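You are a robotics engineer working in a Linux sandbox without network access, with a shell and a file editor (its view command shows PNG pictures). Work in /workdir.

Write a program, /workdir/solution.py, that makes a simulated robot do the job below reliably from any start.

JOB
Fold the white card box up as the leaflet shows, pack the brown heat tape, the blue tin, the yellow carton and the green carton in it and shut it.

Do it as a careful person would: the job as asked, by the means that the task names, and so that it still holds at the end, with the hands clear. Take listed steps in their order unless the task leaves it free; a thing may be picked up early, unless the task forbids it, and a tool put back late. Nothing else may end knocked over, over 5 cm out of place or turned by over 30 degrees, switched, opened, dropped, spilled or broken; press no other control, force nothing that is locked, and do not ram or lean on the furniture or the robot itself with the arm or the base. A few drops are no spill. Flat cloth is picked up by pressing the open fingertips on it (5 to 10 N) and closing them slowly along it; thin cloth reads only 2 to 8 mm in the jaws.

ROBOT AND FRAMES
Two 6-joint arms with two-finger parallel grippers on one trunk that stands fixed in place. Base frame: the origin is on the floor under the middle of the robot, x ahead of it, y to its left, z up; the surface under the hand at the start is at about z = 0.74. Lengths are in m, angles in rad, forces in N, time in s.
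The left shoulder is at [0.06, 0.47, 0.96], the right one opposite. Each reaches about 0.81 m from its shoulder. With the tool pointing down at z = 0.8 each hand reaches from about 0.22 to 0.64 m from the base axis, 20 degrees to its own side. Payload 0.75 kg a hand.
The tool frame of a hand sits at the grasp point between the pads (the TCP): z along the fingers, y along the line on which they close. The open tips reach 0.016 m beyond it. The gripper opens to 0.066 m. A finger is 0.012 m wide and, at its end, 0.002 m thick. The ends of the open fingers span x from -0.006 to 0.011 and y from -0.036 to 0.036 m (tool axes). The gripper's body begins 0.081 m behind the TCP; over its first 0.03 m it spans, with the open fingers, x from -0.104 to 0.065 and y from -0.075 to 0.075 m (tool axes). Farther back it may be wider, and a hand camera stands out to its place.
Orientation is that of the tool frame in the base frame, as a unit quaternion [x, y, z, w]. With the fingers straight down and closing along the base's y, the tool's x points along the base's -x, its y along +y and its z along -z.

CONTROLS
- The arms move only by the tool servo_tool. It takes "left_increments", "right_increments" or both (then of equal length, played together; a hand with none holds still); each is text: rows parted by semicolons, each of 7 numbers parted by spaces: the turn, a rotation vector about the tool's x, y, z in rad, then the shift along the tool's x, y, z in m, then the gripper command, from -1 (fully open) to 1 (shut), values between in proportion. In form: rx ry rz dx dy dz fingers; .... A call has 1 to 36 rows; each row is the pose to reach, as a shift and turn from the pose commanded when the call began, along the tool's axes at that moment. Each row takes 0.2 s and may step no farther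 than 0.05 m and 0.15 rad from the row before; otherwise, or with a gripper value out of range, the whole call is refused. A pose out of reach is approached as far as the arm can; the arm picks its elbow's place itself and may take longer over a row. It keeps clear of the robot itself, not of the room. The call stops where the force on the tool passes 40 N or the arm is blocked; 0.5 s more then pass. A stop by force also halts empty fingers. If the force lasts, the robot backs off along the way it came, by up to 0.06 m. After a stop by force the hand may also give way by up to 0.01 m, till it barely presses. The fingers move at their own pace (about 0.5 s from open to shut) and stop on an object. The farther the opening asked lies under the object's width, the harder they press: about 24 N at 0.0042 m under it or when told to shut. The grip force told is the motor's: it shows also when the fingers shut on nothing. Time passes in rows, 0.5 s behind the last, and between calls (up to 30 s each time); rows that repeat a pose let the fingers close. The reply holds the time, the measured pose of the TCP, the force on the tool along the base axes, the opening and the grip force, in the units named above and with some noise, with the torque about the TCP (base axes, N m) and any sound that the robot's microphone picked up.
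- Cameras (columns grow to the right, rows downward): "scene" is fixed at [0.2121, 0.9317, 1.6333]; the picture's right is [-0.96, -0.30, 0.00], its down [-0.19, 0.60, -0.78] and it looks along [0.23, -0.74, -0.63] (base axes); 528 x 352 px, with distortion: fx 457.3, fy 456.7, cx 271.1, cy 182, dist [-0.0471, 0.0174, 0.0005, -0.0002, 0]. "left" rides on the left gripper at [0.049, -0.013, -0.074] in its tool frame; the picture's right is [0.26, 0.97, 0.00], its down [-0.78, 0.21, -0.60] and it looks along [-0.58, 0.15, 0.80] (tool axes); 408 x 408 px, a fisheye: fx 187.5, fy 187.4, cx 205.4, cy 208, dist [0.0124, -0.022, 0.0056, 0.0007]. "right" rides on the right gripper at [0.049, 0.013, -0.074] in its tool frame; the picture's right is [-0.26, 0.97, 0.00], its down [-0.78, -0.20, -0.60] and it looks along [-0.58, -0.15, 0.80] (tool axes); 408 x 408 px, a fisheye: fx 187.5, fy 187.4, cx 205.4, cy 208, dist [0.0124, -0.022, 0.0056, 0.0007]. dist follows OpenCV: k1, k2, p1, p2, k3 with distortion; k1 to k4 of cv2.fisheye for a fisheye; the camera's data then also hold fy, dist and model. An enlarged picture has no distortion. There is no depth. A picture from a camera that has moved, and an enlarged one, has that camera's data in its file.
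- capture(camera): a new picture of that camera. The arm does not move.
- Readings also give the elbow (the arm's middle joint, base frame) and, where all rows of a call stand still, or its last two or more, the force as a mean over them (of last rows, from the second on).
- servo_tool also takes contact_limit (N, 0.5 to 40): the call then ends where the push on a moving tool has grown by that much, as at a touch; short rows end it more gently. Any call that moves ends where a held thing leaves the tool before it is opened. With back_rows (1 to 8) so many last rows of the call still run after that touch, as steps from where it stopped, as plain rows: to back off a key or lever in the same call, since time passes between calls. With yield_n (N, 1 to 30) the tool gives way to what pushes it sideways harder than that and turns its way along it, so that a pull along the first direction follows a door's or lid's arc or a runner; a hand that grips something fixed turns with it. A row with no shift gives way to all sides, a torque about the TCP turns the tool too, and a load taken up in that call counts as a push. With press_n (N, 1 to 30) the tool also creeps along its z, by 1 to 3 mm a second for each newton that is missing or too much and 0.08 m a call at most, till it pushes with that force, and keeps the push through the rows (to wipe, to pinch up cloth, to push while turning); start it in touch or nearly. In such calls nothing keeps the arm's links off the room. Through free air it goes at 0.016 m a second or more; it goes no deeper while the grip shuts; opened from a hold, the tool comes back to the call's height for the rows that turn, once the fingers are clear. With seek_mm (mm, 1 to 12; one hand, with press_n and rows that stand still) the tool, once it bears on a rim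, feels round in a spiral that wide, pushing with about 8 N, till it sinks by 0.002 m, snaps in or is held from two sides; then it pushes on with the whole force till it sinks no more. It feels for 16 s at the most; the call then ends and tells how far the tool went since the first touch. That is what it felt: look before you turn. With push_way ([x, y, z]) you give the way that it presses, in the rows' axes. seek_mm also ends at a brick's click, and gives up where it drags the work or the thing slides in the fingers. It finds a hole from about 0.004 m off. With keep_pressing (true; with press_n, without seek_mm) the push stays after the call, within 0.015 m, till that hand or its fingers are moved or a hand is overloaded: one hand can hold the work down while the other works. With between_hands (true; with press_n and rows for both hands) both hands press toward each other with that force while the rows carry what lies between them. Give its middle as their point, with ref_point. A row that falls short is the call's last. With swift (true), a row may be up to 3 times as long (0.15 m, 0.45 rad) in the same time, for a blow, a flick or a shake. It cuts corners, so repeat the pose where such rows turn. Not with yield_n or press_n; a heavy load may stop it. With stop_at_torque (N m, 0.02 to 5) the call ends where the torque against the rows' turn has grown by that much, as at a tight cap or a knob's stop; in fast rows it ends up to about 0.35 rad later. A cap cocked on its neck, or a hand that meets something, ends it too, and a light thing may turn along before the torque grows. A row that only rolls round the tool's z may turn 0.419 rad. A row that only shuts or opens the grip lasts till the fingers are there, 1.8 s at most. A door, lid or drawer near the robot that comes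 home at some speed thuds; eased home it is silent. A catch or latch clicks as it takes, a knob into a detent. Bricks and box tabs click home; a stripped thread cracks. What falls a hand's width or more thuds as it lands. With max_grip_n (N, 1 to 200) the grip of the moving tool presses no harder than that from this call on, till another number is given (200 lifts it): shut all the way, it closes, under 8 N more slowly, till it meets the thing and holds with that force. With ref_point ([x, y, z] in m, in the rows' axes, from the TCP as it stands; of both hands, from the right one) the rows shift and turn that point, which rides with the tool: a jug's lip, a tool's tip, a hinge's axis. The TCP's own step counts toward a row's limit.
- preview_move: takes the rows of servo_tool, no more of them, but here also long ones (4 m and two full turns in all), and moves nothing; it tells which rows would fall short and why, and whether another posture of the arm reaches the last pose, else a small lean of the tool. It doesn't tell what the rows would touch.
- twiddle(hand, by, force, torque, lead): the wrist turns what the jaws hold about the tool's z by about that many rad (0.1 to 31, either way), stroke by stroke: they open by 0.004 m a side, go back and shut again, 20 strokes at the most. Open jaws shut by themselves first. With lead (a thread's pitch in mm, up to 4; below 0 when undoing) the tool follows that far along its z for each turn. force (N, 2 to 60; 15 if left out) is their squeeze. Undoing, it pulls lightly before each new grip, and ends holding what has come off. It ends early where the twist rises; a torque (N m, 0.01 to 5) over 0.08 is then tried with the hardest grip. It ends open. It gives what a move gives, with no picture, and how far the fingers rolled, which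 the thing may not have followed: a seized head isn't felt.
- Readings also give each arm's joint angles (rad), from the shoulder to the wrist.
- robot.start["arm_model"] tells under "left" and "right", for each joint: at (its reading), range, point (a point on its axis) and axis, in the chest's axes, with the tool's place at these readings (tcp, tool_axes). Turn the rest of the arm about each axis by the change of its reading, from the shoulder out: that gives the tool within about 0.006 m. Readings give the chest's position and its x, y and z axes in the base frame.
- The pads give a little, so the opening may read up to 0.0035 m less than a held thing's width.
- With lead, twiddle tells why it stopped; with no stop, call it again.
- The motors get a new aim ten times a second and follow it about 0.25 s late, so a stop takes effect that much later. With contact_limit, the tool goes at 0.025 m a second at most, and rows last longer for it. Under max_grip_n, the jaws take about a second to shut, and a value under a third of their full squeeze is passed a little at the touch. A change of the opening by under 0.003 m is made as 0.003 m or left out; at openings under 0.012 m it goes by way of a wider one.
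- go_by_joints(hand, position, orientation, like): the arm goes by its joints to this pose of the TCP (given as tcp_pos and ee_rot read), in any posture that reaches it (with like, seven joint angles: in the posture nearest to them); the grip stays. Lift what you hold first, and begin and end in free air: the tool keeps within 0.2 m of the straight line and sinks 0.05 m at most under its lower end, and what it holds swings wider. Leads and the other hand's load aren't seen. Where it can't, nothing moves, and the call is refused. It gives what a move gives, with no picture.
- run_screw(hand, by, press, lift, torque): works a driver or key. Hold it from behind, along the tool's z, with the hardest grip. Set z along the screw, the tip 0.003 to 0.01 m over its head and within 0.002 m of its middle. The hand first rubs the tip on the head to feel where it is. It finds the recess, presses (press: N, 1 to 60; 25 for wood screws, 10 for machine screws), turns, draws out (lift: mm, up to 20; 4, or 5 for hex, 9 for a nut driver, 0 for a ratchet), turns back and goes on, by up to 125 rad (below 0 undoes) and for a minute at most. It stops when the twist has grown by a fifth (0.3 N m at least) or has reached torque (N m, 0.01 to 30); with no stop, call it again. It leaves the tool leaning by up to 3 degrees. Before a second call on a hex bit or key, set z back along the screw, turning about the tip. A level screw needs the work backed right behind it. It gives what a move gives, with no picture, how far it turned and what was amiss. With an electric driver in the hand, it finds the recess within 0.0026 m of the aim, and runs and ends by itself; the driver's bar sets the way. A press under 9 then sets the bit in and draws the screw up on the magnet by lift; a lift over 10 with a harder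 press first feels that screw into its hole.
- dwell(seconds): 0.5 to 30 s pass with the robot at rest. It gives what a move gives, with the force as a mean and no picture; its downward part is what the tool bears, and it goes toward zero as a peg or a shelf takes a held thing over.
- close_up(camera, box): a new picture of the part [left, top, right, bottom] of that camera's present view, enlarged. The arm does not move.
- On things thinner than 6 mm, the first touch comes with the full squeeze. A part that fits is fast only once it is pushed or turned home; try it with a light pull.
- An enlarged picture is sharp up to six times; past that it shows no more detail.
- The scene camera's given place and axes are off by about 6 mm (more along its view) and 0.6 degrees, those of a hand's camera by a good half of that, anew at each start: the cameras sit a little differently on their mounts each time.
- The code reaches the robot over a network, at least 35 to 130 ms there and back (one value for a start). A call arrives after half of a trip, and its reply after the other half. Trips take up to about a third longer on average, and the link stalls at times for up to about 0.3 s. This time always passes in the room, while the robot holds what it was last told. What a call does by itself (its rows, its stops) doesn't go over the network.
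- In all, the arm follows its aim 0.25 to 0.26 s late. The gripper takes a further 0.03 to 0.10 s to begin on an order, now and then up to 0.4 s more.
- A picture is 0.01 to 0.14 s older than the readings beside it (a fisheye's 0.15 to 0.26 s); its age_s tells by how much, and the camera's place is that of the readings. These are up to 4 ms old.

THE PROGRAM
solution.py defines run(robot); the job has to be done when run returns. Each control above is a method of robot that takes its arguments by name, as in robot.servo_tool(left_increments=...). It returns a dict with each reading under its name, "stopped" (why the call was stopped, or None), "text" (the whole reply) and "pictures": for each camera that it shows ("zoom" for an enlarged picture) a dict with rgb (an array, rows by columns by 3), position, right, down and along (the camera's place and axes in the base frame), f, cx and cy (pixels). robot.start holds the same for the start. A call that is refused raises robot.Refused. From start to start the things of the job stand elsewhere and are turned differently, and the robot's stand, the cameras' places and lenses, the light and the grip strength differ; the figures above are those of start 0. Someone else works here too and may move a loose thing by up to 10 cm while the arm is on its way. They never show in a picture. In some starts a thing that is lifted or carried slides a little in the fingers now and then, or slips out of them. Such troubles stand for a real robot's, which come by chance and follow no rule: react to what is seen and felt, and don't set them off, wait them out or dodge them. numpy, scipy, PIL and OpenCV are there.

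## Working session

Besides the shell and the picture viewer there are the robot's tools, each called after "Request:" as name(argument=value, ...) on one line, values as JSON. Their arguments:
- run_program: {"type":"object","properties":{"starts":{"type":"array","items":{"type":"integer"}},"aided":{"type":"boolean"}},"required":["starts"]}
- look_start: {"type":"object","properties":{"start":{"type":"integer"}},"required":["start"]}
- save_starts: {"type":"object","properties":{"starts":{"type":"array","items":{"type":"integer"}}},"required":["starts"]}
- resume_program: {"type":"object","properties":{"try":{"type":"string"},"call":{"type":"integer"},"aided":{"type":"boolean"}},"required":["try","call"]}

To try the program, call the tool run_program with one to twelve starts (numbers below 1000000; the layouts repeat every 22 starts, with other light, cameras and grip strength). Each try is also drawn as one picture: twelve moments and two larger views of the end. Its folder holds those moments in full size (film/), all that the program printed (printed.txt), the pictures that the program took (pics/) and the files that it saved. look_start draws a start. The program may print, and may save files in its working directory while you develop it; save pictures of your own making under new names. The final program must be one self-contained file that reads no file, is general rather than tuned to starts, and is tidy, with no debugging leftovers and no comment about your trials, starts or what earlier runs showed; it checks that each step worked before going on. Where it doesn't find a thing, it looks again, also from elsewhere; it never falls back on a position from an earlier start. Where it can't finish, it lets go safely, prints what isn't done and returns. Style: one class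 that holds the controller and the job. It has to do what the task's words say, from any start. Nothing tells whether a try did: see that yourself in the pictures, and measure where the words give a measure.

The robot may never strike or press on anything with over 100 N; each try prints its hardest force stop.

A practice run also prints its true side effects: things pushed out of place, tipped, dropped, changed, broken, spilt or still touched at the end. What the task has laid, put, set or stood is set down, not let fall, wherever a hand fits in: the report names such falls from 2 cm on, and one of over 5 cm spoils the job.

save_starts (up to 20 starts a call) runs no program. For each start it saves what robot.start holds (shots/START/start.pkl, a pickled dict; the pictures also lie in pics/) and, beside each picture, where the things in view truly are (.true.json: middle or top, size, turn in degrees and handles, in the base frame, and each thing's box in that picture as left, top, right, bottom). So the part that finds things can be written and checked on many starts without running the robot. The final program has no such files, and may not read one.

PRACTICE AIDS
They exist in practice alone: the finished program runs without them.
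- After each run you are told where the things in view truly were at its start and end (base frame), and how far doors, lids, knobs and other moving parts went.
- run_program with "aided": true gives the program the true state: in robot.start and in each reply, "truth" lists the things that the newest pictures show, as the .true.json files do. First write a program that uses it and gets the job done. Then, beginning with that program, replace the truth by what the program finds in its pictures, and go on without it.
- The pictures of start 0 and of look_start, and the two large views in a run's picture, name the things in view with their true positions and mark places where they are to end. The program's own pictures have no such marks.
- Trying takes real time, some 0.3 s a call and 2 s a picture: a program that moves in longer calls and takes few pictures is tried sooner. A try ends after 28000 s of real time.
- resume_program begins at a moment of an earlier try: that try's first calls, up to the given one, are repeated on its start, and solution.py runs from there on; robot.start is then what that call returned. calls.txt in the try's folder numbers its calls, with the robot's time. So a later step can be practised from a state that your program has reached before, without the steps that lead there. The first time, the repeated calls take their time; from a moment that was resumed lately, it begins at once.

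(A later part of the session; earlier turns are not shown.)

```bash
cd /workdir; sed -n 278,612p src/c_job.py
```

```text
            return self.footed(crease, roll, opening, crease.outer, out + back, height), opening, effort * crease.frame[:3, :3] @ force

        crease = self.crease(name, **how)
        self.arrive(hand, shift(20 * MM * Z) @ stop(shapes[0], 6 * MM, 0)[0], opening)
        self.hold_down(OTHER[hand], **hold)
        crease = self.crease(name, **how)
        self.move(speed=0.08, **{hand: stop(shapes[0], 6 * MM, 0)})
        self.follow(hand, [stop(shapes[0], 0, 0)] + [stop(angles) for angles in (*shapes, shapes[-1], shapes[-1])], speed=0.04, braced=True)
        if dwell:
            self.take(self.robot.dwell(seconds=dwell))
        self.note('swung', hand); self.peek(hand, 'over')
        self.trim[hand] *= 0
        clear = stop(rest, 9 * MM, 0)[0]
        back = [stop(angles, 0, 0.3) for angles in np.linspace(shapes[-1], rest, 5)]
        self.move(speed=0.06, hold=2, braced=True, **{hand: back + [clear, shift(30 * MM * Z) @ clear]})

    def fold_over(self, hand, name, width, angle, least, lever, **how):
        """Fold a panel that lies on the table so far over that it springs back no farther than to the least angle."""
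        def step(attempt):
            self.lift_rim(hand, [name], width, **lever)
            shapes = np.linspace(self.fold(name), min(angle + 4 * attempt, 177), 13)[:, None]
            self.swing(hand, name, np.array([width]), shapes, [least], **how)
            self.expect(name, least + 4, 7)
            for ear, parent in zip(PANELS.names, PANELS.parent):
                if parent == PANELS.index[name]:
                    self.expect(ear, -17, 8)
            self.look(hand)

        self.until(f'folding the {name} panel', lambda: self.fold(name) > least, step, [name])
        self.stand_by(OTHER[hand])

    def fold_sides(self):
        for name, u, lever_lean, lean in (('side-', 15 * MM, 5, 14), ('side+', -15 * MM, 10, 22)):
            self.fold_over('left', name, 37 * MM, 149, 86.5, dict(high=29, along=0.045, lean=lever_lean),
                           hold=dict(u=u, v=-0.045, lean=36, opening=0.05, force=17),
                           torque=0.17, opening=0.05, dwell=5, along=0.045, lean=lean)

    def crease_lid(self):
        """Crease the wings square and the flap less than square: its spring is what holds the lid shut."""
        for name, u, lever_lean, lean in (('wing-', 0.01, 3, 8), ('wing+', 0, 8, 18)):
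            self.fold_over('right', name, 29.3 * MM, 168, 86, dict(high=33, towards=-Y, along=0.025, lean=lever_lean),
                           hold=dict(u=u, v=-0.12, lean=30, opening=0.06, force=20),
                           torque=0.19, opening=0.035, towards=-Y, along=0.025, lean=lean)
        self.fold_over('right', 'flap', 29.3 * MM, 130, 60, dict(high=33, towards=-X),
                       hold=dict(u=0, v=-0.095, lean=28, opening=0.03, force=20), torque=0.13, opening=0.028, towards=-X)

    # ------------------------------------------------------------ pushing at a panel that stands free

    def frames_with(self, **angles):
        folds = self.x[SLOT['folds']].copy()
        for name, angle in angles.items():
            folds[PANELS.index[name]] = angle * DEG
        return dict(zip(PANELS.names, panel_frames(self.box(), folds)))

    def against(self, frame, name, point, R, opening=0.0, finger=0):
        """Tool pose with a fingertip (0: both) at a point of a panel, backed off till it just touches the outer face."""
        tool = pose(R, apply(frame, (*point, 0)) - R @ (TIP + finger * opening / 2 * Y))
        points = apply(inv(frame) @ tool, finger_points(opening, (finger,) if finger else (1, -1)))
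        depth = points[covers(PANELS.index[name], points, MM), 2].max() + CARD / 2
        return shift(-depth * frame[:3, 2]) @ tool

    def fold_ear(self, hand, name, angle):
        i, lean, rest = PANELS.index[name], 18, 90
        side = np.sign(PANELS.pivot[i, 0])
        finger = side * np.sign(self.leaning(hand, lean)[0, 1])

        def stop(a, back=0.0, force=0.0, up=0.0):
            frame, opening = self.frames_with(**{name: a})[name], np.interp(a, (-20, 30), (38, 28)) * MM
            point = (side * (SIDE_U + np.interp(a, (0, 90), (8, 15)) * MM), PANELS.way[i, 1] * (EAR_V + 34 * MM))
            R = self.box()[:3, :3] @ turn(Y * side * np.interp(a, (-30, 0, 120), (2, 5, 0)) * DEG) @ self.leaning(hand, lean)
            place = self.against(frame, name, point, R, opening, finger)
            return shift(frame[:3, :3] @ (side * up, 0, -back)) @ place, opening, force * frame[:3, 2]

        self.hold_down(OTHER[hand], 0, -SIDE[hand] * 0.092, lean=26, opening=0.06, force=14)
        self.arrive(hand, *stop(self.fold(name), 11 * MM, up=40 * MM)[:2], hold=2)
        self.expect(name, self.fold(name), 5)
        self.look(hand, MM)
        start = self.fold(name)
        self.move(speed=0.06, hold=8, **{hand: [stop(start, 11 * MM, up=35 * MM), stop(start, 10 * MM)]
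                                         + [stop(a, 0, 1.2) for a in np.linspace(start, angle, 14)]})
        self.peek(hand, 'over')
        self.move(speed=0.07, hold=2, **{hand: [stop(a) for a in np.linspace(angle, rest, 5)]
                                         + [stop(rest, 14 * MM), stop(rest, 14 * MM, up=40 * MM)]})
        self.expect(name, 84, 7)
        self.expect(PANELS.names[PANELS.parent[i]], self.fold(PANELS.names[PANELS.parent[i]]) - 2, 3)
        self.look(hand, MM)

    def square_side(self, name, lean, angle):
        """Nudge a side that has sagged outward back to upright."""
        R = self.box()[:3, :3] @ self.leaning('left', lean)
        point = (np.sign(PANELS.pivot[PANELS.index[name], 0]) * (SIDE_U + 26 * MM), 0.04)

        def stop(a, back=0.0, force=0.0):
            frame = self.frames_with(**{name: a})[name]
            return shift(-back * frame[:3, 2]) @ self.against(frame, name, point, R), 0, force * frame[:3, 2]

        self.hold_down('right', 0, -0.092, lean=26, opening=0.06, force=14)
        start = self.fold(name)
        first = stop(start, 10 * MM)[0]
        self.arrive('left', shift(25 * MM * Z) @ first, 0)
        self.move(speed=0.04, hold=10, left=[first] + [stop(a, 0, 2) for a in np.linspace(start, angle, 4)])
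        self.move(speed=0.05, hold=2, left=[first, (shift(35 * MM * Z) @ first, 30 * MM)])
        self.expect(name, 89, 4)
        self.look('left', MM)

    def fold_ears(self):
        for hand, end in (('right', 'back'), ('left', 'front')):
            for h in HANDS:
                self.stand_by(h)
            for name in (end + ' ear+', end + ' ear-'):
                self.until(f'folding the {name}', lambda: self.fold(name) > 72,
                           lambda attempt: self.fold_ear(hand, name, 160 + 4 * attempt), [name])
        for name, lean in (('side-', 10), ('side+', 18)):
            self.until(f'squaring the {name} panel', lambda: self.fold(name) > 86.5,
                       lambda attempt: self.square_side(name, lean, 95 + 4 * attempt), [name])
        self.stand_by('right')

    # ------------------------------------------------------------ the front wall

    def front_shape(self):
        return np.array([self.fold(name) for name in FRONT])

    def raise_front(self, attempt):
        self.lift_rim('left', FRONT[1:], 41.8 * MM, high=36, towards=-X)
        rest = (46, 10, 10)
        self.swing('left', 'front', np.array([38.1, 6.7, 35.1]) * MM, np.linspace(self.front_shape(), (89, 22, 22), 14), rest,
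                   torque=0.16, opening=0.04, hold=FRONT_HOLD, towards=-X)
        for name, angle, spread in zip(FRONT, rest, (18, 6, 6)):
            self.expect(name, angle, spread)
        self.look('left', MM)

    def astride(self, shape, lean, opening=None, back=0.0, force=0.0, reach=27 * MM):
        """The left hand over the front wall: one fingertip on the inner wall, the other this far off the outer one."""
        crease = self.crease('front', towards=-X)
        frames = self.frames_with(**dict(zip(FRONT, shape)))
        R = crease.frame[:3, :3] @ turn(Y * lean * DEG) @ crease.upright
        inner, front = frames['inner'], frames['front']
        place = shift(-back * inner[:3, 2]) @ self.against(inner, 'inner', (0, 0.1164 + reach), R, 0, crease.inner)
        across = crease.outer * R[:, 1]
        if opening is None:
            opening = (apply(inv(front) @ place, TIP)[2] + CARD / 2) / -(across @ front[:3, 2])
        return shift(across * opening / 2) @ place, opening, force * inner[:3, 2]

    def roll_front(self, attempt):
        """Roll the front wall over the ears, till the jaws hold it between them."""
        def pinch(shape, lean, squeeze):
            place, opening, _ = self.astride(shape, lean, reach=29 * MM)
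            return place, opening - squeeze * MM

        def outside(front, back=0.0, force=0.0):
            frame, crease = self.frames_with(front=front)['front'], self.crease('front', towards=-X)
            R = crease.frame[:3, :3] @ turn(Y * 32 * DEG) @ crease.upright
            place = self.against(frame, 'front', (0, 0.1), R, 0.056, crease.outer)
            return shift(-back * frame[:3, 2]) @ place, 0.056, force * frame[:3, 2]

        self.hold_down('right', **FRONT_HOLD)
        start = self.front_shape()
        upright, over = np.maximum(start, (87, 14, 30)), np.maximum(start, (88, 78, 36))
        if start[1:].sum() < 60:
            first = self.astride(start, 28, 0.048, 10 * MM)
            path = [self.astride(a, 28, 0.048, 0, 2) for a in np.linspace(start, upright, 6)]
            further = [self.astride(a, 28, 0.048, 0, 4) for a in np.linspace(upright, over, 6)]
        else:
            first = outside(start[0], 7 * MM)
            path = [outside(a, 0, 3) for a in np.linspace(start[0], 87, 6)]
            further = [self.astride(upright, 28, None, 5 * MM)] + [pinch(a, 28, 2) for a in np.linspace(upright, over, 4)]
        self.arrive('left', shift(25 * MM * Z) @ first[0], first[1])
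        self.move(speed=0.08, left=first)
        self.move(speed=0.05, hold=3, braced=True, left=path)
        self.move(speed=0.05, hold=1, braced=True, left=further)
        self.peek('left', 'down')
        shapes = np.maximum(start, [(89, 84, 38), (90, 90, 48), (90, 92, 60)])
        self.move(speed=0.04, hold=2, left=[pinch(*stop) for stop in zip(shapes, (22, 8, -5), (2, 3, 5))])
        self.note('low', 'left'); self.peek('left', 'low')
        self.lock_front()
        for name, angle, spread in zip(FRONT, (70, 65, 75), (14, 12, 20)):
            self.expect(name, angle, spread)
        for side in '+-':
            self.expect('front ear' + side, 89, 3)
        self.look('left')

    def lock_front(self):
        """Work the wall between the jaws till its tabs click into their slots, then let it go.

        The tabs land on the floor short of the slots. Squeezing the wall at its very foot, and leaning the jaws
        outward, gets them across; leaning the jaws inward then pushes them in."""
        def leaned(lean, width, squeeze=0.0, push=0.0):
            R = crease.frame[:3, :3] @ turn(Y * lean * DEG) @ crease.upright
            return pose(R, outer - R @ (TIP + crease.outer * width / 2 * Y)), width - squeeze, -push * Z

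        crease, shut, pushes = self.crease('front', towards=-X), 9 * MM, [0, 8, 16]
        outer = apply(crease.frame, (CARD / 2, 0, 7 * MM))
        self.move(speed=0.03, hold=2, left=leaned(-5, 25 * MM))
        outer[2] -= np.clip(self.miss('left')[2], -3 * MM, 6 * MM)
        self.move(speed=0.03, hold=1, left=leaned(-5, 25 * MM))
        self.note('deep', 'left'); self.peek('left', 'deep')
        for attempt in range(8):
            width = self.opening['left']
            if width < shut + 1.2 * MM:
                self.move(speed=0.02, hold=5, left=[leaned(-5, shut, shut), leaned(-6, shut, shut, pushes.pop(0))])
                self.note('back', 'left'); self.peek('left', 'back')
                if self.heard.count('click') >= 2 or not pushes:
                    break
            else:
                self.move(speed=0.03, hold=1, left=leaned(-5, width, -MM))
                widths = np.linspace(width, shut, 7)[1:]
                self.move(speed=0.02, hold=4, left=[leaned(lean, w, 6 * MM) for lean, w in zip((-5, -5, -4, -2, 1, 3), widths)])
                self.note('pried', 'left'); self.peek('left', 'pried')
        width = self.opening['left']
        held = leaned(0, width)[0]
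        self.move(speed=0.03, hold=2, left=[(held, width + 3 * MM), (shift(18 * MM * Z) @ held, width + 6 * MM),
                                            (shift(32 * MM * Z) @ held, JAW_MAX)])
        self.move(speed=0.08, hold=2, left=shift(74 * MM * Z) @ held)

    def seat_front(self, attempt):
        """Press the rolled wall down till its tabs click home."""
        self.stand_by('right')
        on = self.at((0, 0.066, 0.0405), self.leaning('left', 0))
        self.arrive('left', shift(8 * MM * Z) @ on, JAW_MAX)
        self.move(speed=0.015, hold=4, left=[on] + [(on, None, -force * Z) for force in np.linspace(0, 20 + 4 * attempt, 5)])
        self.note('seat', 'left'); self.peek('left', 'seat')
        self.let_go('left')
        self.seated = attempt > 1 or self.heard.count('click') >= 2
        for name in FRONT:
            self.expect(name, 90, 2)

    def fold_front(self):
        self.heard, self.seated = '', False
        self.until('raising the front wall', lambda: self.fold('front') > 25, self.raise_front, FRONT)
        self.until('rolling the front wall over', lambda: self.fold('front') > 82 and self.front_shape().sum() > 255, self.roll_front, FRONT)
        self.until('locking the front wall', lambda: self.seated, self.seat_front)
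        for hand in HANDS:
            self.stand_by(hand)

    # ------------------------------------------------------------ the back wall and the lid

    def raise_back(self, attempt):
        """Swing the lid and the back wall up by the near wing."""
        top, rest = 76, 45

        def pinch(back, opening=0.0, up=0.0):
            R = self.box()[:3, :3] @ self.leaning('right', np.interp(back, (0, top), (10, -18)))
            tip = apply(self.frames_with(back=back)['wing-'], (-0.0963, -0.16, 0)) + R[:, 2] * 6 * MM + up * Z
            return pose(R, tip - R @ TIP), opening

        start = self.fold('back')
        self.arrive('right', *pinch(start, 0.03, 0.04))
        self.hold_down('left', 0.03, 0.02, lean=26, opening=0.04, force=14)
        self.move(speed=0.05, right=pinch(start, 0.03))
        self.move(speed=0.01, grip=8, hold=4, right=pinch(start, 0, MM))
        self.move(speed=0.05, grip=8, hold=25, right=[pinch(a) for a in np.linspace(start, top, 11)])
        self.note('lifted', 'right'); self.peek('right', 'lifted')
        self.move(speed=0.06, grip=8, right=[pinch(a) for a in np.linspace(top, rest, 5)])
        free = pinch(rest)[0]
        self.move(speed=0.06, hold=2, right=[(free, 0.025), shift(self.box()[:3, :3] @ (0, 0.025, 0.03)) @ free])
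        self.expect('back', 33, 7)
        self.expect('lid', 0, 3)
        self.expect('wing-', 91, 4)
        self.look('right', MM)

    def bring_lid(self):
        """Push the back wall upright and the lid most of the way over, while the left hand keeps the box in place."""
        R = self.box()[:3, :3] @ self.leaning('right', 55)

        def under(back, lid):
            end = apply(self.frames_with(back=back, lid=lid)['lid'], (0, -0.244, -CARD / 2))
            return pose(R, end - R @ np.array([-8.2, 0, -4]) * MM), 0.04

        def behind(back, lid, along, force=0.0):
            frame = self.frames_with(back=back, lid=lid)['lid']
            return pose(R, apply(frame, (0, -0.1097 - along, -CARD / 2 - 4 * MM)) - R @ TIP), 0.04, force * frame[:3, 2]

        steady = self.leaning('left', 42)
        self.arrive('left', self.at((0, 0.068, 0.075), steady), 0.05, hold=2)
        self.expect('back', self.fold('back'), 4)
        self.look('left')
        on = self.at((0, 0.068, 0.043), steady)
        self.move(speed=0.03, hold=1, left=[on, (on, 0.05, self.box()[:3, :3] @ (0, -2, -12))])
        back, lid = self.fold('back'), self.fold('lid')
        if back + lid < 55:
            path = [under(back - 6, 0), under(back, 0), under(back + 6, 4), under(back + 13, 9),
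                    behind(back + 20, 14, 0.113), behind(back + 26, 14, 0.08), behind(66, 12, 0.05, 1)]
        else:
            path = [behind(back - 6, lid, 0.05), behind(back, lid, 0.05)]
        self.arrive('right', shift(self.box()[:3, :3] @ (0, -0.02, 0.005)) @ path[0][0], 0.04)
        self.move(speed=0.06, hold=2, right=path)
        shapes = np.maximum((back, min(lid, 72)), ((78, 16), (88, 32), (90, 45), (90, 58), (90, 72)))
        self.move(speed=0.05, hold=2, right=[behind(*shape, 0.048, 2) for shape in shapes])
        self.expect('back', 88, 2)
        self.expect('lid', 66, 6)
        for side in '+-':
            self.expect('back ear' + side, 90, 2)
        self.move(speed=0.03, hold=1, left=[(shift(MM * Y) @ on, 0.05), self.at((0, 0.095, 0.065), steady)])

    def roof(self, lid, flap, wider=0.0, up=0.0):
        """The left hand astride the lid's end: one fingertip on the lid, the other on the flap."""
        frames = self.frames_with(back=89, lid=lid, flap=flap)
        on_lid, on_flap = apply(frames['lid'], (0, -0.2266, -CARD / 2)), apply(frames['flap'], (0, -0.2616, -CARD / 2))
        x = -self.box()[:3, 0]
        z = np.cross(x, unit(on_flap - on_lid))
        R = axes(-np.sign(z[2]) * z, x)
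        return pose(R, (on_lid + on_flap) / 2 - up * R[:, 2] - R @ TIP), np.linalg.norm(on_flap - on_lid) + wider

    def tuck_flap(self):
        """With the right hand behind the back wall, the left bends the flap in past the front wall and presses the lid home."""
        forward_ = self.box()[:3, 1]

        def backstop(off, height, force=0.0):
            return self.at((0, -0.0765 - off, height), self.leaning('right', 48)), 0.05, force * forward_

        def bend(lid, flap, force, down=0.0):
            return *self.roof(lid, flap), -force * forward_ - down * Z

        flap = self.fold('flap')
        self.arrive('left', *self.roof(self.fold('lid'), flap, 0.02, 0.04), hold=2)
        self.look('left')
        lid = self.fold('lid') + 4
        self.move(speed=0.03, hold=2, left=[self.roof(lid - 4, flap, 0.014, 0.025), self.roof(lid, flap, 0.014)])
        away = shift(8 * MM * (Z - forward_)) @ self.planned('right')
        self.move(speed=0.05, hold=1, right=[away, backstop(0.012, 0.052), backstop(0.012, 0.03), backstop(0, 0.03)])
        self.peek('left', 'behind')
        self.move(speed=0.012, hold=3, left=[bend(70, flap, 0), bend(72, 108, 1.8)], right=[backstop(0, 0.03), backstop(0, 0.03, 1.8)])
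        self.peek('left', 'bent')
        self.move(speed=0.02, hold=3, left=[bend(79, 108, 1.8), bend(85, 108, 1.8, 2)])
        self.peek('left', 'low')
        level = axes(-Z, -X)
        self.move(speed=0.02, hold=3, left=[bend(85, 108, 0, 1), (self.at((0, 0.057, 0.05), turn(-X * 8 * DEG) @ level), 0.03, -2 * Z),
                                            self.at((0, 0.054, 0.046), level), (self.at((0, 0.054, 0.0395), level), 0.03, -10 * Z)])
        self.note('pressed', 'left'); self.peek('left', 'pressed')
        self.move(speed=0.05, right=(shift(0.02 * Z - 0.03 * forward_) @ self.planned('right'), 0.05))

    def shut_lid(self, attempt):
        if self.fold('back') + self.fold('lid') < 160:
            self.bring_lid()
            self.tuck_flap()
```

```bash
cd /workdir; cat src/b_ctrl.py
```

```text
# ---------------------------------------------------------------- what is estimated from pictures

def make_state():
    """Slots of the estimated state, and the spread of each before anything is seen."""
    spreads = {'box': [0.5, 0.5, 0.2 * MM, 0.1 * DEG, 0.1 * DEG, 3], 'folds': [0.3 * DEG] * len(PANELS.names),
               'jitter': [0.3 * MM] * 3 + [0.08 * DEG] * 3}
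    for hand in HANDS:
        spreads[hand] = [0.8 * DEG] * 3 + [1.8 * DEG] * 3 + [4 * MM] * 3 + [0.2 * DEG] * 3 + [2 * MM] * 2
        spreads[hand + ' mount'] = [3.5 * MM] * 3 + [0.35 * DEG] * 3
    ends = np.cumsum([len(s) for s in spreads.values()])
    slots = {name: np.arange(end - len(s), end) for (name, s), end in zip(spreads.items(), ends)}
    return slots, np.concatenate(list(spreads.values()))


SLOT, SPREAD = make_state()


def nudged(T, by):
    return pose(turn(by[3:]) @ T[:3, :3], T[:3, 3] + by[:3])


class Trouble(Exception):
    """Something that the job cannot get past."""


class Setback(Trouble):
    """Something after which the step can be tried again."""


class BoxPacker:
    def __init__(self, robot):
        self.robot = robot
        start = robot.start
        chest = pose(Rotation.from_matrix(np.array(start['chest axes']).T).as_matrix(), start['chest position'])
        self.arm = {h: make_arm(start['arm_model'][h], chest) for h in HANDS}
        self.x, self.cov = np.zeros(len(SPREAD)), np.diag(SPREAD ** 2)
        self.q, self.opening, self.aim, self.plan, self.asked = {}, {}, {}, {}, {}
        self.sense, self.rested, self.trim, self.push, self.parking, self.parked = {}, {}, {}, {}, {}, {}
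        self.white, self.items, self.heard = {}, make_items(), ''
        self.place, self.carrying, self.free_x, self.interrupted = None, False, 0.56, set()
        self.take(start)
        self.mount = {}
        for h in HANDS:
            self.start_from_rest(h)
            self.mount[h] = inv(self.aim[h]) @ make_view(start['pictures'][h]).told
            self.parking[h] = self.joints_for(h, pose(self.leaning(h, 0), (0.38, 0.04 + SIDE[h] * 0.37, TABLE_Z + 0.15)))

    # ------------------------------------------------------------ kinematics with the estimated errors

    def take(self, reply):
        """Keep a reply; the joint angles are refined with the steadier reading of the tool."""
        self.reply = self.listen(reply)
        for h in HANDS:
            told = pose(Rotation.from_quat(reply[h + '_ee_rot']).as_matrix(), reply[h + '_tcp_pos'])
            self.q[h] = self.joints_near(h, told, np.array(reply[h + '_joint angles'])[JOINTS])
            self.opening[h] = max(reply[h + '_grip_width'], 0)

    def listen(self, reply):
        self.heard += ' '.join(re.findall(r'heard:(.*)', reply.get('text', '')))
        return reply

    def joints_near(self, hand, told, q):
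        T, J, _ = forward(self.arm[hand], q)
        weight = np.array([1 / (0.2 * MM)] * 3 + [1 / (0.06 * DEG)] * 3) ** 2
        return q + np.linalg.solve(J.T @ (J * weight[:, None]) + np.eye(6) / (0.06 * DEG) ** 2, J.T @ (weight * gap(T, told)))

    def true_tool(self, hand, q, x=None):
        errors = (self.x if x is None else x)[SLOT[hand]]
        T, J, points = forward(self.arm[hand], q + errors[:6])
        T[:3, 3] += errors[6:9] + errors[12] * unit(points[2] - points[1]) + errors[13] * unit(points[4] - points[2])
        return about(np.array([0.35, 0, TABLE_Z]), errors[9:12], 1) @ T, J

    def tool(self, hand):
        return self.true_tool(hand, self.q[hand])[0]

    def solve(self, hand, target, q):
        """Joint angles near q that truly put the tool there, or None."""
        low, high = self.arm[hand].limits.T + np.array([[0.025], [-0.025]])
        low[2] = 0.3
        for _ in range(30):
            T, J = self.true_tool(hand, q)
            miss = gap(T, target)
            if np.abs(miss).max() < 3e-5:
                return q
            step = J.T @ np.linalg.solve(J @ J.T + 1e-5 * np.eye(6), miss)
            q = np.clip(q + step / max(1, np.abs(step).max() / 0.3), low, high)
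        return q if np.abs(miss).max() < 1e-3 else None

    # ------------------------------------------------------------ moving

    def route(self, hand, stops, speed, q=None):
        """Rows (joint angles, opening, push) through stops of (pose, opening, push); None if one is out of reach."""
        q = self.plan[hand] if q is None else q
        last, rows = (self.true_tool(hand, q)[0], self.asked[hand], self.push[hand]), []
        for stop in stops:
            g = gap(last[0], stop[0])
            n = int(np.ceil(max(np.linalg.norm(g[:3]) / (0.2 * speed), np.linalg.norm(g[3:]) / min(0.12, 1.2 * speed), 1e-3)))
            for t in np.arange(1, n + 1) / n:
                q = self.solve(hand, blend(last[0], stop[0], t), q)
                if q is None:
                    return None
                rows.append((q, (1 - t) * last[1] + t * stop[1], (1 - t) * last[2] + t * stop[2]))
            last = stop
        return rows

    def move(self, speed=0.06, hold=0, grip=200, braced=False, firm=False, **stops):
        """Lead each named hand through its stops: a pose, or (pose, opening), or (pose, opening, push in N).

        With braced, the other hand, which holds the box down, leans against the sideways part of the push.
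        With firm, the shoulder's friction adds to a downward push and never takes from it."""
        routes = {}
        for h, path in stops.items():
            full, opening = [], self.asked[h]
            for stop in path if isinstance(path, list) else [path]:
                stop = stop if isinstance(stop, tuple) else (stop,)
                opening = stop[1] if len(stop) > 1 and stop[1] is not None else opening
                full.append((stop[0], opening, np.asarray(stop[2], float) if len(stop) > 2 else np.zeros(3)))
            routes[h] = self.route(h, full, speed)
            if routes[h] is None:
                raise Setback(f'the {h} hand cannot reach a place')
        if braced:
            other = OTHER[h]
            routes[other] = [(self.plan[other], self.asked[other], np.r_[-0.6 * push[:2], self.push[other][2]])
                             for _, _, push in routes[h]]
        self.play(routes, hold, firm, max_grip_n=grip)

    def play(self, routes, hold=0, firm=False, **options):
        count = max(len(rows) for rows in routes.values())
        aims = {}
        for h, rows in routes.items():
            aims[h] = []
            for q, opening, push in rows + rows[-1:] * (count - len(rows)):
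                bend = forward(self.arm[h], q)[1][:3].T @ push / STIFFNESS
                travel = q + bend / 4 - self.rested[h]
                moving = np.abs(travel) > 0.06 * DEG
                self.sense[h] = np.where(moving, np.sign(travel), self.sense[h])
                self.rested[h] = self.rested[h] + moving * travel
                if firm and push[2] < 0:
                    self.sense[h][1] = np.sign(forward(self.arm[h], q)[1][2, 1] * push[2])
                lead = servo_lag(self.arm[h], q, self.sense[h]) + bend + self.trim[h]
                aims[h].append((forward(self.arm[h], q + lead)[0], opening))
            self.plan[h], self.asked[h], self.push[h] = rows[-1]
        steps, last = [], {h: self.aim[h] for h in aims}
        for k in range(count):
            sizes = [np.linalg.norm(gap(last[h], aims[h][k][0]).reshape(2, 3), axis=1) / (0.048, 0.145) for h in aims]
            n = max(1, int(np.ceil(np.max(sizes))))
            steps += [{h: (blend(last[h], aims[h][k][0], (i + 1) / n), aims[h][k][1]) for h in aims} for i in range(n)]
            last = {h: aims[h][k][0] for h in aims}
        steps += steps[-1:] * hold
        while steps:
            text, part = {}, steps[:36]
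            for h in part[0]:
                rows = [(inv(self.aim[h]) @ step[h][0], 1 - 2 * np.clip(step[h][1] / JAW_MAX, 0, 1)) for step in part]
                text[h + '_increments'] = '; '.join(' '.join('%.6f' % v for v in (*rotvec(D), *D[:3, 3], grip)) for D, grip in rows)
                self.aim[h] = part[-1][h][0]
            self.take(self.robot.servo_tool(**text, **options))
            self.after_call(aims)
            why, steps = self.reply['stopped'], steps[36:]
            short = re.search(r'row (\d+).*short by', self.reply['text'])
            if why and 'left the tool' in why and not self.carrying:
                idle = {h: (self.aim[h], self.asked[h]) for h in HANDS}
                steps = [{**idle, **step} for step in part[int(re.search(r'row (\d+)', why)[1]) - 1:] + steps]
                self.aim = {h: forward(self.arm[h], self.q[h])[0] for h in HANDS}
                steps.insert(0, {h: (blend(self.aim[h], T, 0.5), opening) for h, (T, opening) in steps[0].items()})
            elif why or short:
                aim = {**self.aim, **{h: T for h, (T, _) in part[int(short[1]) - 1].items()}} if not why else {}
                for h in HANDS:
                    self.start_from_rest(h)
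                self.aim.update(aim)
                self.interrupted = set(HANDS)
                raise Setback(why or 'a move fell short')

    def start_from_rest(self, hand):
        self.aim[hand] = forward(self.arm[hand], self.q[hand])[0]
        self.plan[hand], self.rested[hand], self.asked[hand] = self.q[hand], self.q[hand], self.opening[hand]
        self.sense[hand], self.trim[hand], self.push[hand] = np.zeros(6), np.zeros(6), np.zeros(3)

    def after_call(self, aims):
        pass

    def joints_for(self, hand, target):
        """The joint angles for a pose with the elbow up and the wrist bent the usual way, or None."""
        wrist = apply(target, -0.2 * Z) - self.arm[hand].point[1]
        waist = self.arm[hand].at[0] + np.sign(self.arm[hand].axis[0, 2]) * wrap(
            np.arctan2(wrist[1], wrist[0]) - np.arctan2(*(self.arm[hand].point[4] - self.arm[hand].point[1])[1::-1]))
        for swing, roll in ((0, 0), (0, 2), (0, -2), (1.3, 0), (-1.3, 0), (1.3, -2), (-1.3, 2), (2.3, -2), (-2.3, 2)):
            q = self.solve(hand, target, np.array([waist, 0.5, 1.4, swing, 1.0, roll]))
            if q is not None and q[4] > 0:
                return q
        return None

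    def travel(self, hand, stops, hold=0):
        """Swing a hand through free air by its joints, through stops of (pose, opening)."""
        q, opening, rows, self.trim[hand] = self.plan[hand], self.asked[hand], [], np.zeros(6)
        for target, width in stops:
            end = self.joints_for(hand, target)
            if end is None:
                raise Setback(f'the {hand} hand cannot reach a place')
            shifted = np.linalg.norm(gap(self.true_tool(hand, q)[0], target)[:3])
            n = int(np.ceil(max(shifted / 0.04, np.abs(end - q).max() / 0.12, 1e-3)))
            rows += [(q + t * (end - q), opening + t * (width - opening), np.zeros(3)) for t in np.arange(1, n + 1) / n]
            q, opening = end, width
        self.play({hand: rows}, hold, max_grip_n=200)

    def miss(self, hand):
        """Shift from where the fingertips are planned to be to where they are."""
        return apply(self.tool(hand), TIP) - apply(self.true_tool(hand, self.plan[hand])[0], TIP)

    def follow(self, hand, stops, **options):
        """Lead a hand against a load, and learn on the way what its joints lack of the plan."""
        for k in range(0, len(stops), 3):
            self.move(hold=1, **options, **{hand: stops[k:k + 3]})
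            self.trim[hand] += 0.8 * np.clip(self.plan[hand] - self.q[hand], -1.5 * DEG, 1.5 * DEG)
            self.note('follow', hand)

    def settle(self, *hands, within=0.8 * MM, tries=2, hold=1, **options):
        """In free air: learn what the joints still lack of the plan, and make it up."""
        for _ in range(tries):
            off = [h for h in hands if np.linalg.norm(self.miss(h)) > within]
            if not off:
                return
            for h in off:
                lack = self.plan[h] - self.q[h]
                sense = np.where(np.abs(lack) > 0.06 * DEG, np.sign(lack), self.sense[h])
                self.trim[h] += np.clip(lack, -DEG, DEG)
                self.sense[h] = sense
            self.play({h: [(self.plan[h], self.asked[h], self.push[h])] for h in off}, hold, **options)

    def jaws(self, hold=1, **openings):
        self.play({h: [(self.plan[h], opening, self.push[h])] for h, opening in openings.items()}, hold)

    # ------------------------------------------------------------ seeing

    def box(self, x=None):
        b = (self.x if x is None else x)[SLOT['box']]
        return pose(turn(Z * b[5]) @ turn((b[3], b[4], 0)), (b[0], b[1], TABLE_Z + CARD / 2 + b[2]))

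    def frames(self):
        return panel_frames(self.box(), self.x[SLOT['folds']])

    def fold(self, name):
        """A crease's angle in degrees."""
        return self.x[SLOT['folds'][PANELS.index[name]]] / DEG

    def loosen(self, slots, spread):
        self.cov[slots, slots] += np.square(spread)

    def forget(self, slots, value, spread):
        slots = np.atleast_1d(slots)
        self.cov[slots, :] = self.cov[:, slots] = 0
        self.x[slots], self.cov[slots, slots] = value, np.square(spread)

    def expect(self, name, angle, spread):
        self.forget(SLOT['folds'][PANELS.index[name]], angle * DEG, spread * DEG)

    def camera(self, view, x=None):
        x = self.x if x is None else x
        mount = nudged(self.mount[view.hand], x[SLOT[view.hand + ' mount']])
        return nudged(self.true_tool(view.hand, view.q, x)[0], x[SLOT['jitter']]) @ mount

    def slopes(self, function, slots):
        """How a pose that depends on the state shifts and turns with these slots."""
        T, slopes = function(self.x), np.zeros((6, len(self.x)))
        for i in slots:
            x = self.x.copy()
            x[i] += 1e-5
            slopes[:, i] = gap(T, function(x)) / 1e-5
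        return slopes

    def picture(self, hand):
        return self.prepare(hand, self.listen(self.robot.capture(camera=hand))['pictures'][hand])

    def prepare(self, hand, picture):
        self.forget(SLOT['jitter'], 0, SPREAD[SLOT['jitter']])
        view = make_view(picture)
        view.hand, view.q = hand, self.joints_near(hand, view.told @ inv(self.mount[hand]), self.q[hand])
        logs = cv2.GaussianBlur(np.log(view.rgb.astype(np.float32) + 6), (0, 0), 0.8)
        view.tint = logs[..., :2] - logs[..., 1:]
        view.card = cv2.GaussianBlur(np.log(view.rgb[..., 2].astype(np.float32) + 15), (0, 0), 0.7)
        view.mask = self.hand_mask(view, self.camera(view))
        view.free = (view.mask == 0) & shows(view, np.indices(view.mask.shape)[::-1].transpose(1, 2, 0))
        return view

    def refine(self, measure, rounds):
        """Fold a picture into the state. measure(cov) gives offsets in pixels, their slopes and their weights."""
        prior, information, cov = self.x.copy(), np.linalg.inv(self.cov), self.cov
        for k in range(rounds):
            offsets, J, weights, reach = measure(cov, k)
            step = np.zeros(len(prior))
            for _ in range(4):
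                scale = np.maximum(reach / 4, 0.5)
                w = weights / (1 + ((offsets - J @ step) / scale) ** 2) / (1.5 * scale) ** 2
                H = information + J.T @ (J * w[:, None])
                step = np.linalg.solve(H, J.T @ (w * offsets) + information @ (prior - self.x))
            self.x = self.x + step
            cov = 0.3 * cov + 0.7 * np.linalg.inv(H)
        self.cov = np.linalg.inv(H)
        return offsets - J @ step, weights

    def fit_fingers(self, hand, view):
        """Find where the hand's camera sits from the outline of its own fingertips."""
        slots = SLOT[hand + ' mount']
        points, directions = finger_rims(self.opening[hand])
        dark = cv2.GaussianBlur(-view.rgb.mean(2).astype(np.float32), (0, 0), 0.8)

        def measure(cov, k):
            mount = nudged(self.mount[hand], self.x[slots])
            pixels, G = project_with_slope(view, mount, points)
            t = np.einsum('nij,nj->ni', G, directions)
            normals = t[:, ::-1] * (1, -1) / np.linalg.norm(t, axis=1)[:, None]
            reach = np.full(len(points), (36, 24, 16, 10, 6, 4, 3)[k])
            offsets, depth = find_falls(dark, pixels, normals, reach, 12)
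            g = np.einsum('ni,nij->nj', normals, G)
            J = np.zeros((len(points), len(self.x)))
            J[:, slots] = np.c_[-g, np.cross(g, points - mount[:3, 3])]
            return offsets, J, (depth > 0) * 1.0, reach

        rest, used = self.refine(measure, 7)
        return np.mean((np.abs(rest) < 1) & (used > 0))

    def hand_mask(self, view, camera):
        """Where the fingers and the other dark parts of the robot cover the picture."""
        mask = cv2.morphologyEx((view.rgb.max(2) < 60).astype(np.uint8), cv2.MORPH_OPEN, np.ones((9, 9)))
        for hand in HANDS:
            tool = self.true_tool(hand, view.q if hand == view.hand else self.q[hand])[0]
            for side in (1, -1):
                rings = apply(tool, finger_corners(side, self.opening[hand])).reshape(4, 4, 3)
                for a, b in zip(rings, rings[1:]):
                    for t in np.linspace(0, 0.75, 4):
                        corners = np.r_[a + t * (b - a), a + (t + 0.25) * (b - a)]
                        if apply(inv(camera), corners)[:, 2].min() > 0:
                            pixels = np.clip(project(view, camera, corners), -2000, 2000).astype(np.int32)
                            cv2.fillConvexPoly(mask, cv2.convexHull(pixels), 1)
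        return cv2.dilate(mask, np.ones((7, 7))).astype(np.float32)

    def rim_pixels(self, view, camera, frames, only=None):
        """The outlines that the picture should show, each with its normal and that normal's slope in space."""
        points, along, outward, panel, faint = seen_rims(frames, camera[:3, 3], only)
        pixels, G = project_with_slope(view, camera, points)
        t = np.einsum('nij,nj->ni', G, along)
        normals = unit(t[:, ::-1] * (1, -1))
        normals *= np.sign((normals * np.einsum('nij,nj->ni', G, outward)).sum(1))[:, None]
        keep = shows(view, pixels)
        if keep.any():
            keep &= sample(view.mask, pixels) == 0
        weight = np.minimum(1, np.linalg.norm(t, axis=1) * 4 * MM / 3) * np.where(faint, 0.4, 1)
        rims = dict(points=points, pixels=pixels, normals=normals, panel=panel, faint=faint, weight=weight,
                    slope=np.einsum('ni,nij->nj', normals, G))
        return SimpleNamespace(**{name: values[keep] for name, values in rims.items()})

    def search_box(self, view, within):
        """The pose on the table, this near to the last known one, where the box's outline fits the picture best."""
        camera, cell, half, last = self.camera(view), 3 * MM, 105, self.x[SLOT['box']]
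        centre = np.r_[camera[:2, 3], TABLE_Z]
        grid, pixels, free = plan_view(view, camera, centre, 150, cell)
        slope = np.stack(np.gradient(sample(view.card, pixels))[::-1], -1) * free[..., None]
        slope = cv2.GaussianBlur(slope / (np.linalg.norm(slope, axis=-1, keepdims=True) + 0.04), (0, 0), 1.4)
        near, found = np.linalg.norm(grid[..., :2] - last[:2], axis=-1) < within, []
        turned = min(5 * within, 66 * DEG)
        for yaw in last[5] + np.arange(-turned, turned, 2 * DEG):
            box = pose(turn(Z * yaw), centre + CARD / 2 * Z)
            points, _, outward, _, faint = seen_rims(panel_frames(box, self.x[SLOT['folds']]), camera[:3, 3])
            flat, beyond = (cast(p[~faint], camera[:3, 3], TABLE_Z) for p in (points, points + MM * outward))
            cells = np.clip(np.round((flat - centre[:2]) / cell).astype(int) + half, 0, 2 * half)
            kernel = np.zeros((2 * half + 1, 2 * half + 1, 2))
            np.add.at(kernel, (cells[:, 1], cells[:, 0]), unit(flat - beyond))
            score, where = best_match(slope, kernel, near)
            found.append((score, pose(box[:3, :3], grid[where] + CARD / 2 * Z)))
        return max(found, key=lambda f: f[0])[1]

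    def fit_box(self, view, only=None, guess=None, rounds=8):
        """Fit the box's outlines to a picture, starting from a guessed pose; gives the share of them that was found."""
        own = np.r_[SLOT[view.hand], SLOT[view.hand + ' mount'], SLOT['jitter']]
        eye_slopes = self.slopes(lambda x: self.camera(view, x), own)
        box_slopes = self.slopes(self.box, SLOT['box'])
        first_camera = self.camera(view)

        def measure(cov, k):
            camera, frames = self.camera(view), self.frames()
            rims = view.rims = self.rim_pixels(view, camera, frames, only)
            if not len(rims.points):
                return np.zeros(0), np.zeros((0, len(self.x))), np.zeros(0), np.zeros(0)
            g = rims.slope
            J = np.c_[-g, np.cross(g, rims.points - camera[:3, 3])] @ eye_slopes
            J -= np.c_[-g, np.cross(g, rims.points - frames[0, :3, 3])] @ box_slopes
            hinges = np.einsum('nij,nj->ni', frames[:, :3, :3], PANELS.axis)
            pivots = np.einsum('nij,nj->ni', frames[:, :3, :3], PANELS.pivot) + frames[:, :3, 3]
            levers = np.cross(hinges, rims.points[:, None] - pivots)
            J[:, SLOT['folds']] = (levers * g[:, None]).sum(2) * PANELS.moved_by[rims.panel]
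            if guess is not None and k < 3:
                aimed = project(view, first_camera, apply(guess @ inv(frames[0]), rims.points))
                return ((aimed - rims.pixels) * rims.normals).sum(1), J, rims.weight * 10, np.full(len(J), 600)
            reach = np.clip(2.5 * np.sqrt(((J @ cov) * J).sum(1)), 2, 25)
            if guess is not None:
                reach = np.maximum(reach, 14 * 0.7 ** (k - 3))
            offsets, depth = find_falls(view.card, rims.pixels, rims.normals, reach, 0.08, rims.faint)
            found = rims.pixels + rims.normals * offsets[:, None]
            return offsets, J, rims.weight * ((depth > 0) & shows(view, found) & (sample(view.mask, found) == 0)), reach

        rest, used = self.refine(measure, rounds + 4 * (guess is not None))
        view.hit = (np.abs(rest) < 1) & (used > 0)
        return view.hit @ view.rims.weight / (view.rims.weight.sum() + 3)

    def scan_folds(self, view, creases, shapes, within, reach):
        """Take for some creases those of the given angles at which the picture best shows the panels that hang on them."""
        slots, camera, folds = SLOT['folds'][creases], self.camera(view), self.x[SLOT['folds']].copy()
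        moved = PANELS.moved_by[:, creases[0]] > 0
        white = np.clip(1.5 - np.abs(view.tint - self.white[view.hand]).max(2) / 0.12, -1, 1)
        white *= view.free * (1 - silhouette(view, camera, self.frames(), ~moved))
        odd = (shapes - self.x[slots]) / np.maximum(np.sqrt(self.cov[slots, slots]), 2 * DEG)
        likely = np.abs(odd).max(1) < np.abs(odd).max(1).min() + within
        shapes, scores = shapes[likely], -2 * np.log1p(odd[likely] ** 2).sum(1)
        for k, folds[creases] in enumerate(shapes):
            frames = panel_frames(self.box(), folds)
            rims = self.rim_pixels(view, camera, frames, moved)
            scores[k] += 0.01 * (white * silhouette(view, camera, frames, moved)).sum()
            if len(rims.points):
                offsets, depth = find_falls(view.card, rims.pixels, rims.normals, reach, 0.06, rims.faint)
                scores[k] += rims.weight @ (np.minimum(depth / 0.2, 1) * np.exp(-(offsets / (0.6 * reach)) ** 2) - 0.3)
        self.forget(slots, shapes[scores.argmax()], 2.5 * DEG)

    def look(self, hand, slid=3 * MM, least=0.5):
        """Take a picture and learn from it where the box is now, and the angles that are in doubt.

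        If the fit is poor, the box may have slid farther, or the panels that fit worst may stand otherwise."""
        view, before = self.picture(hand), (self.x, self.cov)

        def fitted(far, bent=None):
            self.x, self.cov = before[0].copy(), before[1].copy()
            if bent is not None:
                self.loosen(SLOT['folds'][bent], 12 * DEG)
            share = self.locate(view, far)
            seen, found = (np.bincount(view.rims.panel, view.rims.weight * hit, len(PANELS.names)) for hit in (1, view.hit))
            return SimpleNamespace(share=share, far=far, x=self.x, cov=self.cov, amiss=(seen > 6) & (found < 0.3 * seen))

        def better(fit, other):
            return other if other.share > fit.share + 0.04 else fit

        fit = fitted(slid)
        if fit.share < 0.78 and 0 < slid < 30 * MM:
            fit = better(fit, fitted(45 * MM))
        if fit.amiss[1:].any() and slid and self.white.get(hand) is not None:
            fit = better(fit, fitted(fit.far, fit.amiss & (np.arange(len(PANELS.names)) > 0)))
        self.share = fit.share
        if fit.share < least:
            self.x, self.cov = before
            raise Setback('the box is not where it was')
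        self.x, self.cov = fit.x, fit.cov
        return view

    def locate(self, view, slid):
        """Fit the box to a picture after it may have slid so far; gives the share of its outlines that was found."""
        self.loosen(SLOT['box'][[0, 1, 5]], min(slid, 0.1) * np.array([1, 1, 8]))
        doubtful, front = self.doubtful(), [PANELS.index[name] for name in FRONT]
        doubtful[front[1:]] |= doubtful[front].any()
        if slid > 30 * MM:
            expected, spreads = self.x[SLOT['folds']], np.sqrt(np.diag(self.cov)[SLOT['folds']])
            guess = self.search_box(view, slid)
            self.x[SLOT['box'][[0, 1, 5]]] = *guess[:2, 3], rotvec(guess)[2]
            self.fit_box(view, PANELS.moved_by @ self.doubtful(10) == 0, guess)
            self.forget(SLOT['folds'][doubtful], expected[doubtful], spreads[doubtful])
        rough = self.x.copy(), self.cov.copy()
        if doubtful.any():
            self.fit_box(view, PANELS.moved_by @ doubtful == 0)
            if doubtful[front].any():
                self.scan_folds(view, front, FRONT_SHAPES, 2.5, 5)
            for i in np.flatnonzero(self.doubtful()):
                least = -75 if 'ear' in PANELS.names[i] else 0
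                self.scan_folds(view, [i], np.arange(least, 130, 1.5)[:, None] * DEG, np.inf, 2.5)
            angles, (self.x, self.cov) = self.x[SLOT['folds'][doubtful]], rough
            self.forget(SLOT['folds'][doubtful], angles, 2.5 * DEG)
        return self.fit_box(view)

    def doubtful(self, spread=3.5):
        return np.diag(self.cov)[SLOT['folds']] > (spread * DEG) ** 2

    def learn_white(self, view):
        """The tint that the card has in this camera."""
        u, v = np.meshgrid(np.linspace(-0.07, 0.07, 15), np.linspace(-0.22, 0.05, 28))
        pixels = project(view, self.camera(view), apply(self.box(), np.c_[u.ravel(), v.ravel(), 0 * u.ravel()]))
        self.white[view.hand] = np.median(sample(view.tint, pixels)[shows(view, pixels) & (sample(view.mask, pixels) == 0)], 0)

    def see_item(self, view, item, centre, span):
        """The pose of a thing that lies level with this point and near it, and how well its colour fills its outline."""
        camera = self.camera(view)
        colour = np.clip(item.colour(*(view.tint - self.white[view.hand]).transpose(2, 0, 1)) / 0.05, -1, 1).astype(np.float32)
        place, top = shift(centre), centre[2] + ITEM_HEIGHT
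        for cell, span, turns in ((3 * MM, span, np.arange(0, 180, 15)), (MM, 12 * MM, np.arange(-90, 90, 6)),
                                  (0.6 * MM, 3 * MM, np.arange(-6, 7, 1.5))):
            half = int(0.06 / cell)
            grid, pixels, free = plan_view(view, camera, np.r_[place[:2, 3], top], int(span / cell) + half, cell)
            image, found = np.where(free & (grid[..., 0] > TABLE_NEAR), sample(colour, pixels), -0.7 if cell > 2 * MM else 0), []
            for angle in [0] if item.round else turns * DEG:
                turned = place @ pose(turn(Z * angle))
                corners = np.r_[item_corners(item, turned), item_corners(item, turned, ITEM_HEIGHT)]
                cells = (cast(corners, camera[:3, 3], top) - place[:2, 3]) / cell + half
                inside = np.zeros((2 * half + 1,) * 2, np.uint8)
                cv2.fillConvexPoly(inside, cv2.convexHull(np.round(16 * cells).astype(np.int32)), 1, shift=4)
                around = cv2.dilate(inside, np.ones((2 * int(7 * MM / cell) + 1,) * 2)) - inside
                kernel = -1.0 * around / around.sum()
                if item.hole:
                    hole = cv2.circle(np.zeros_like(inside), (half, half), round(item.hole / 2 / cell), 1, -1)
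                    cv2.circle(inside, (half, half), round((item.hole + 6 * MM) / 2 / cell), 0, -1)
                    kernel = 0.7 * kernel - 0.5 * hole / hole.sum()
                kernel += inside / inside.sum()
                score, where = best_match(image, kernel)
                found.append((score, pose(turned[:3, :3], grid[where] - ITEM_HEIGHT * Z), kernel))
            _, place, kernel = max(found, key=lambda f: f[0])
        return place, best_match(np.maximum(image, 0), kernel)[0]
```

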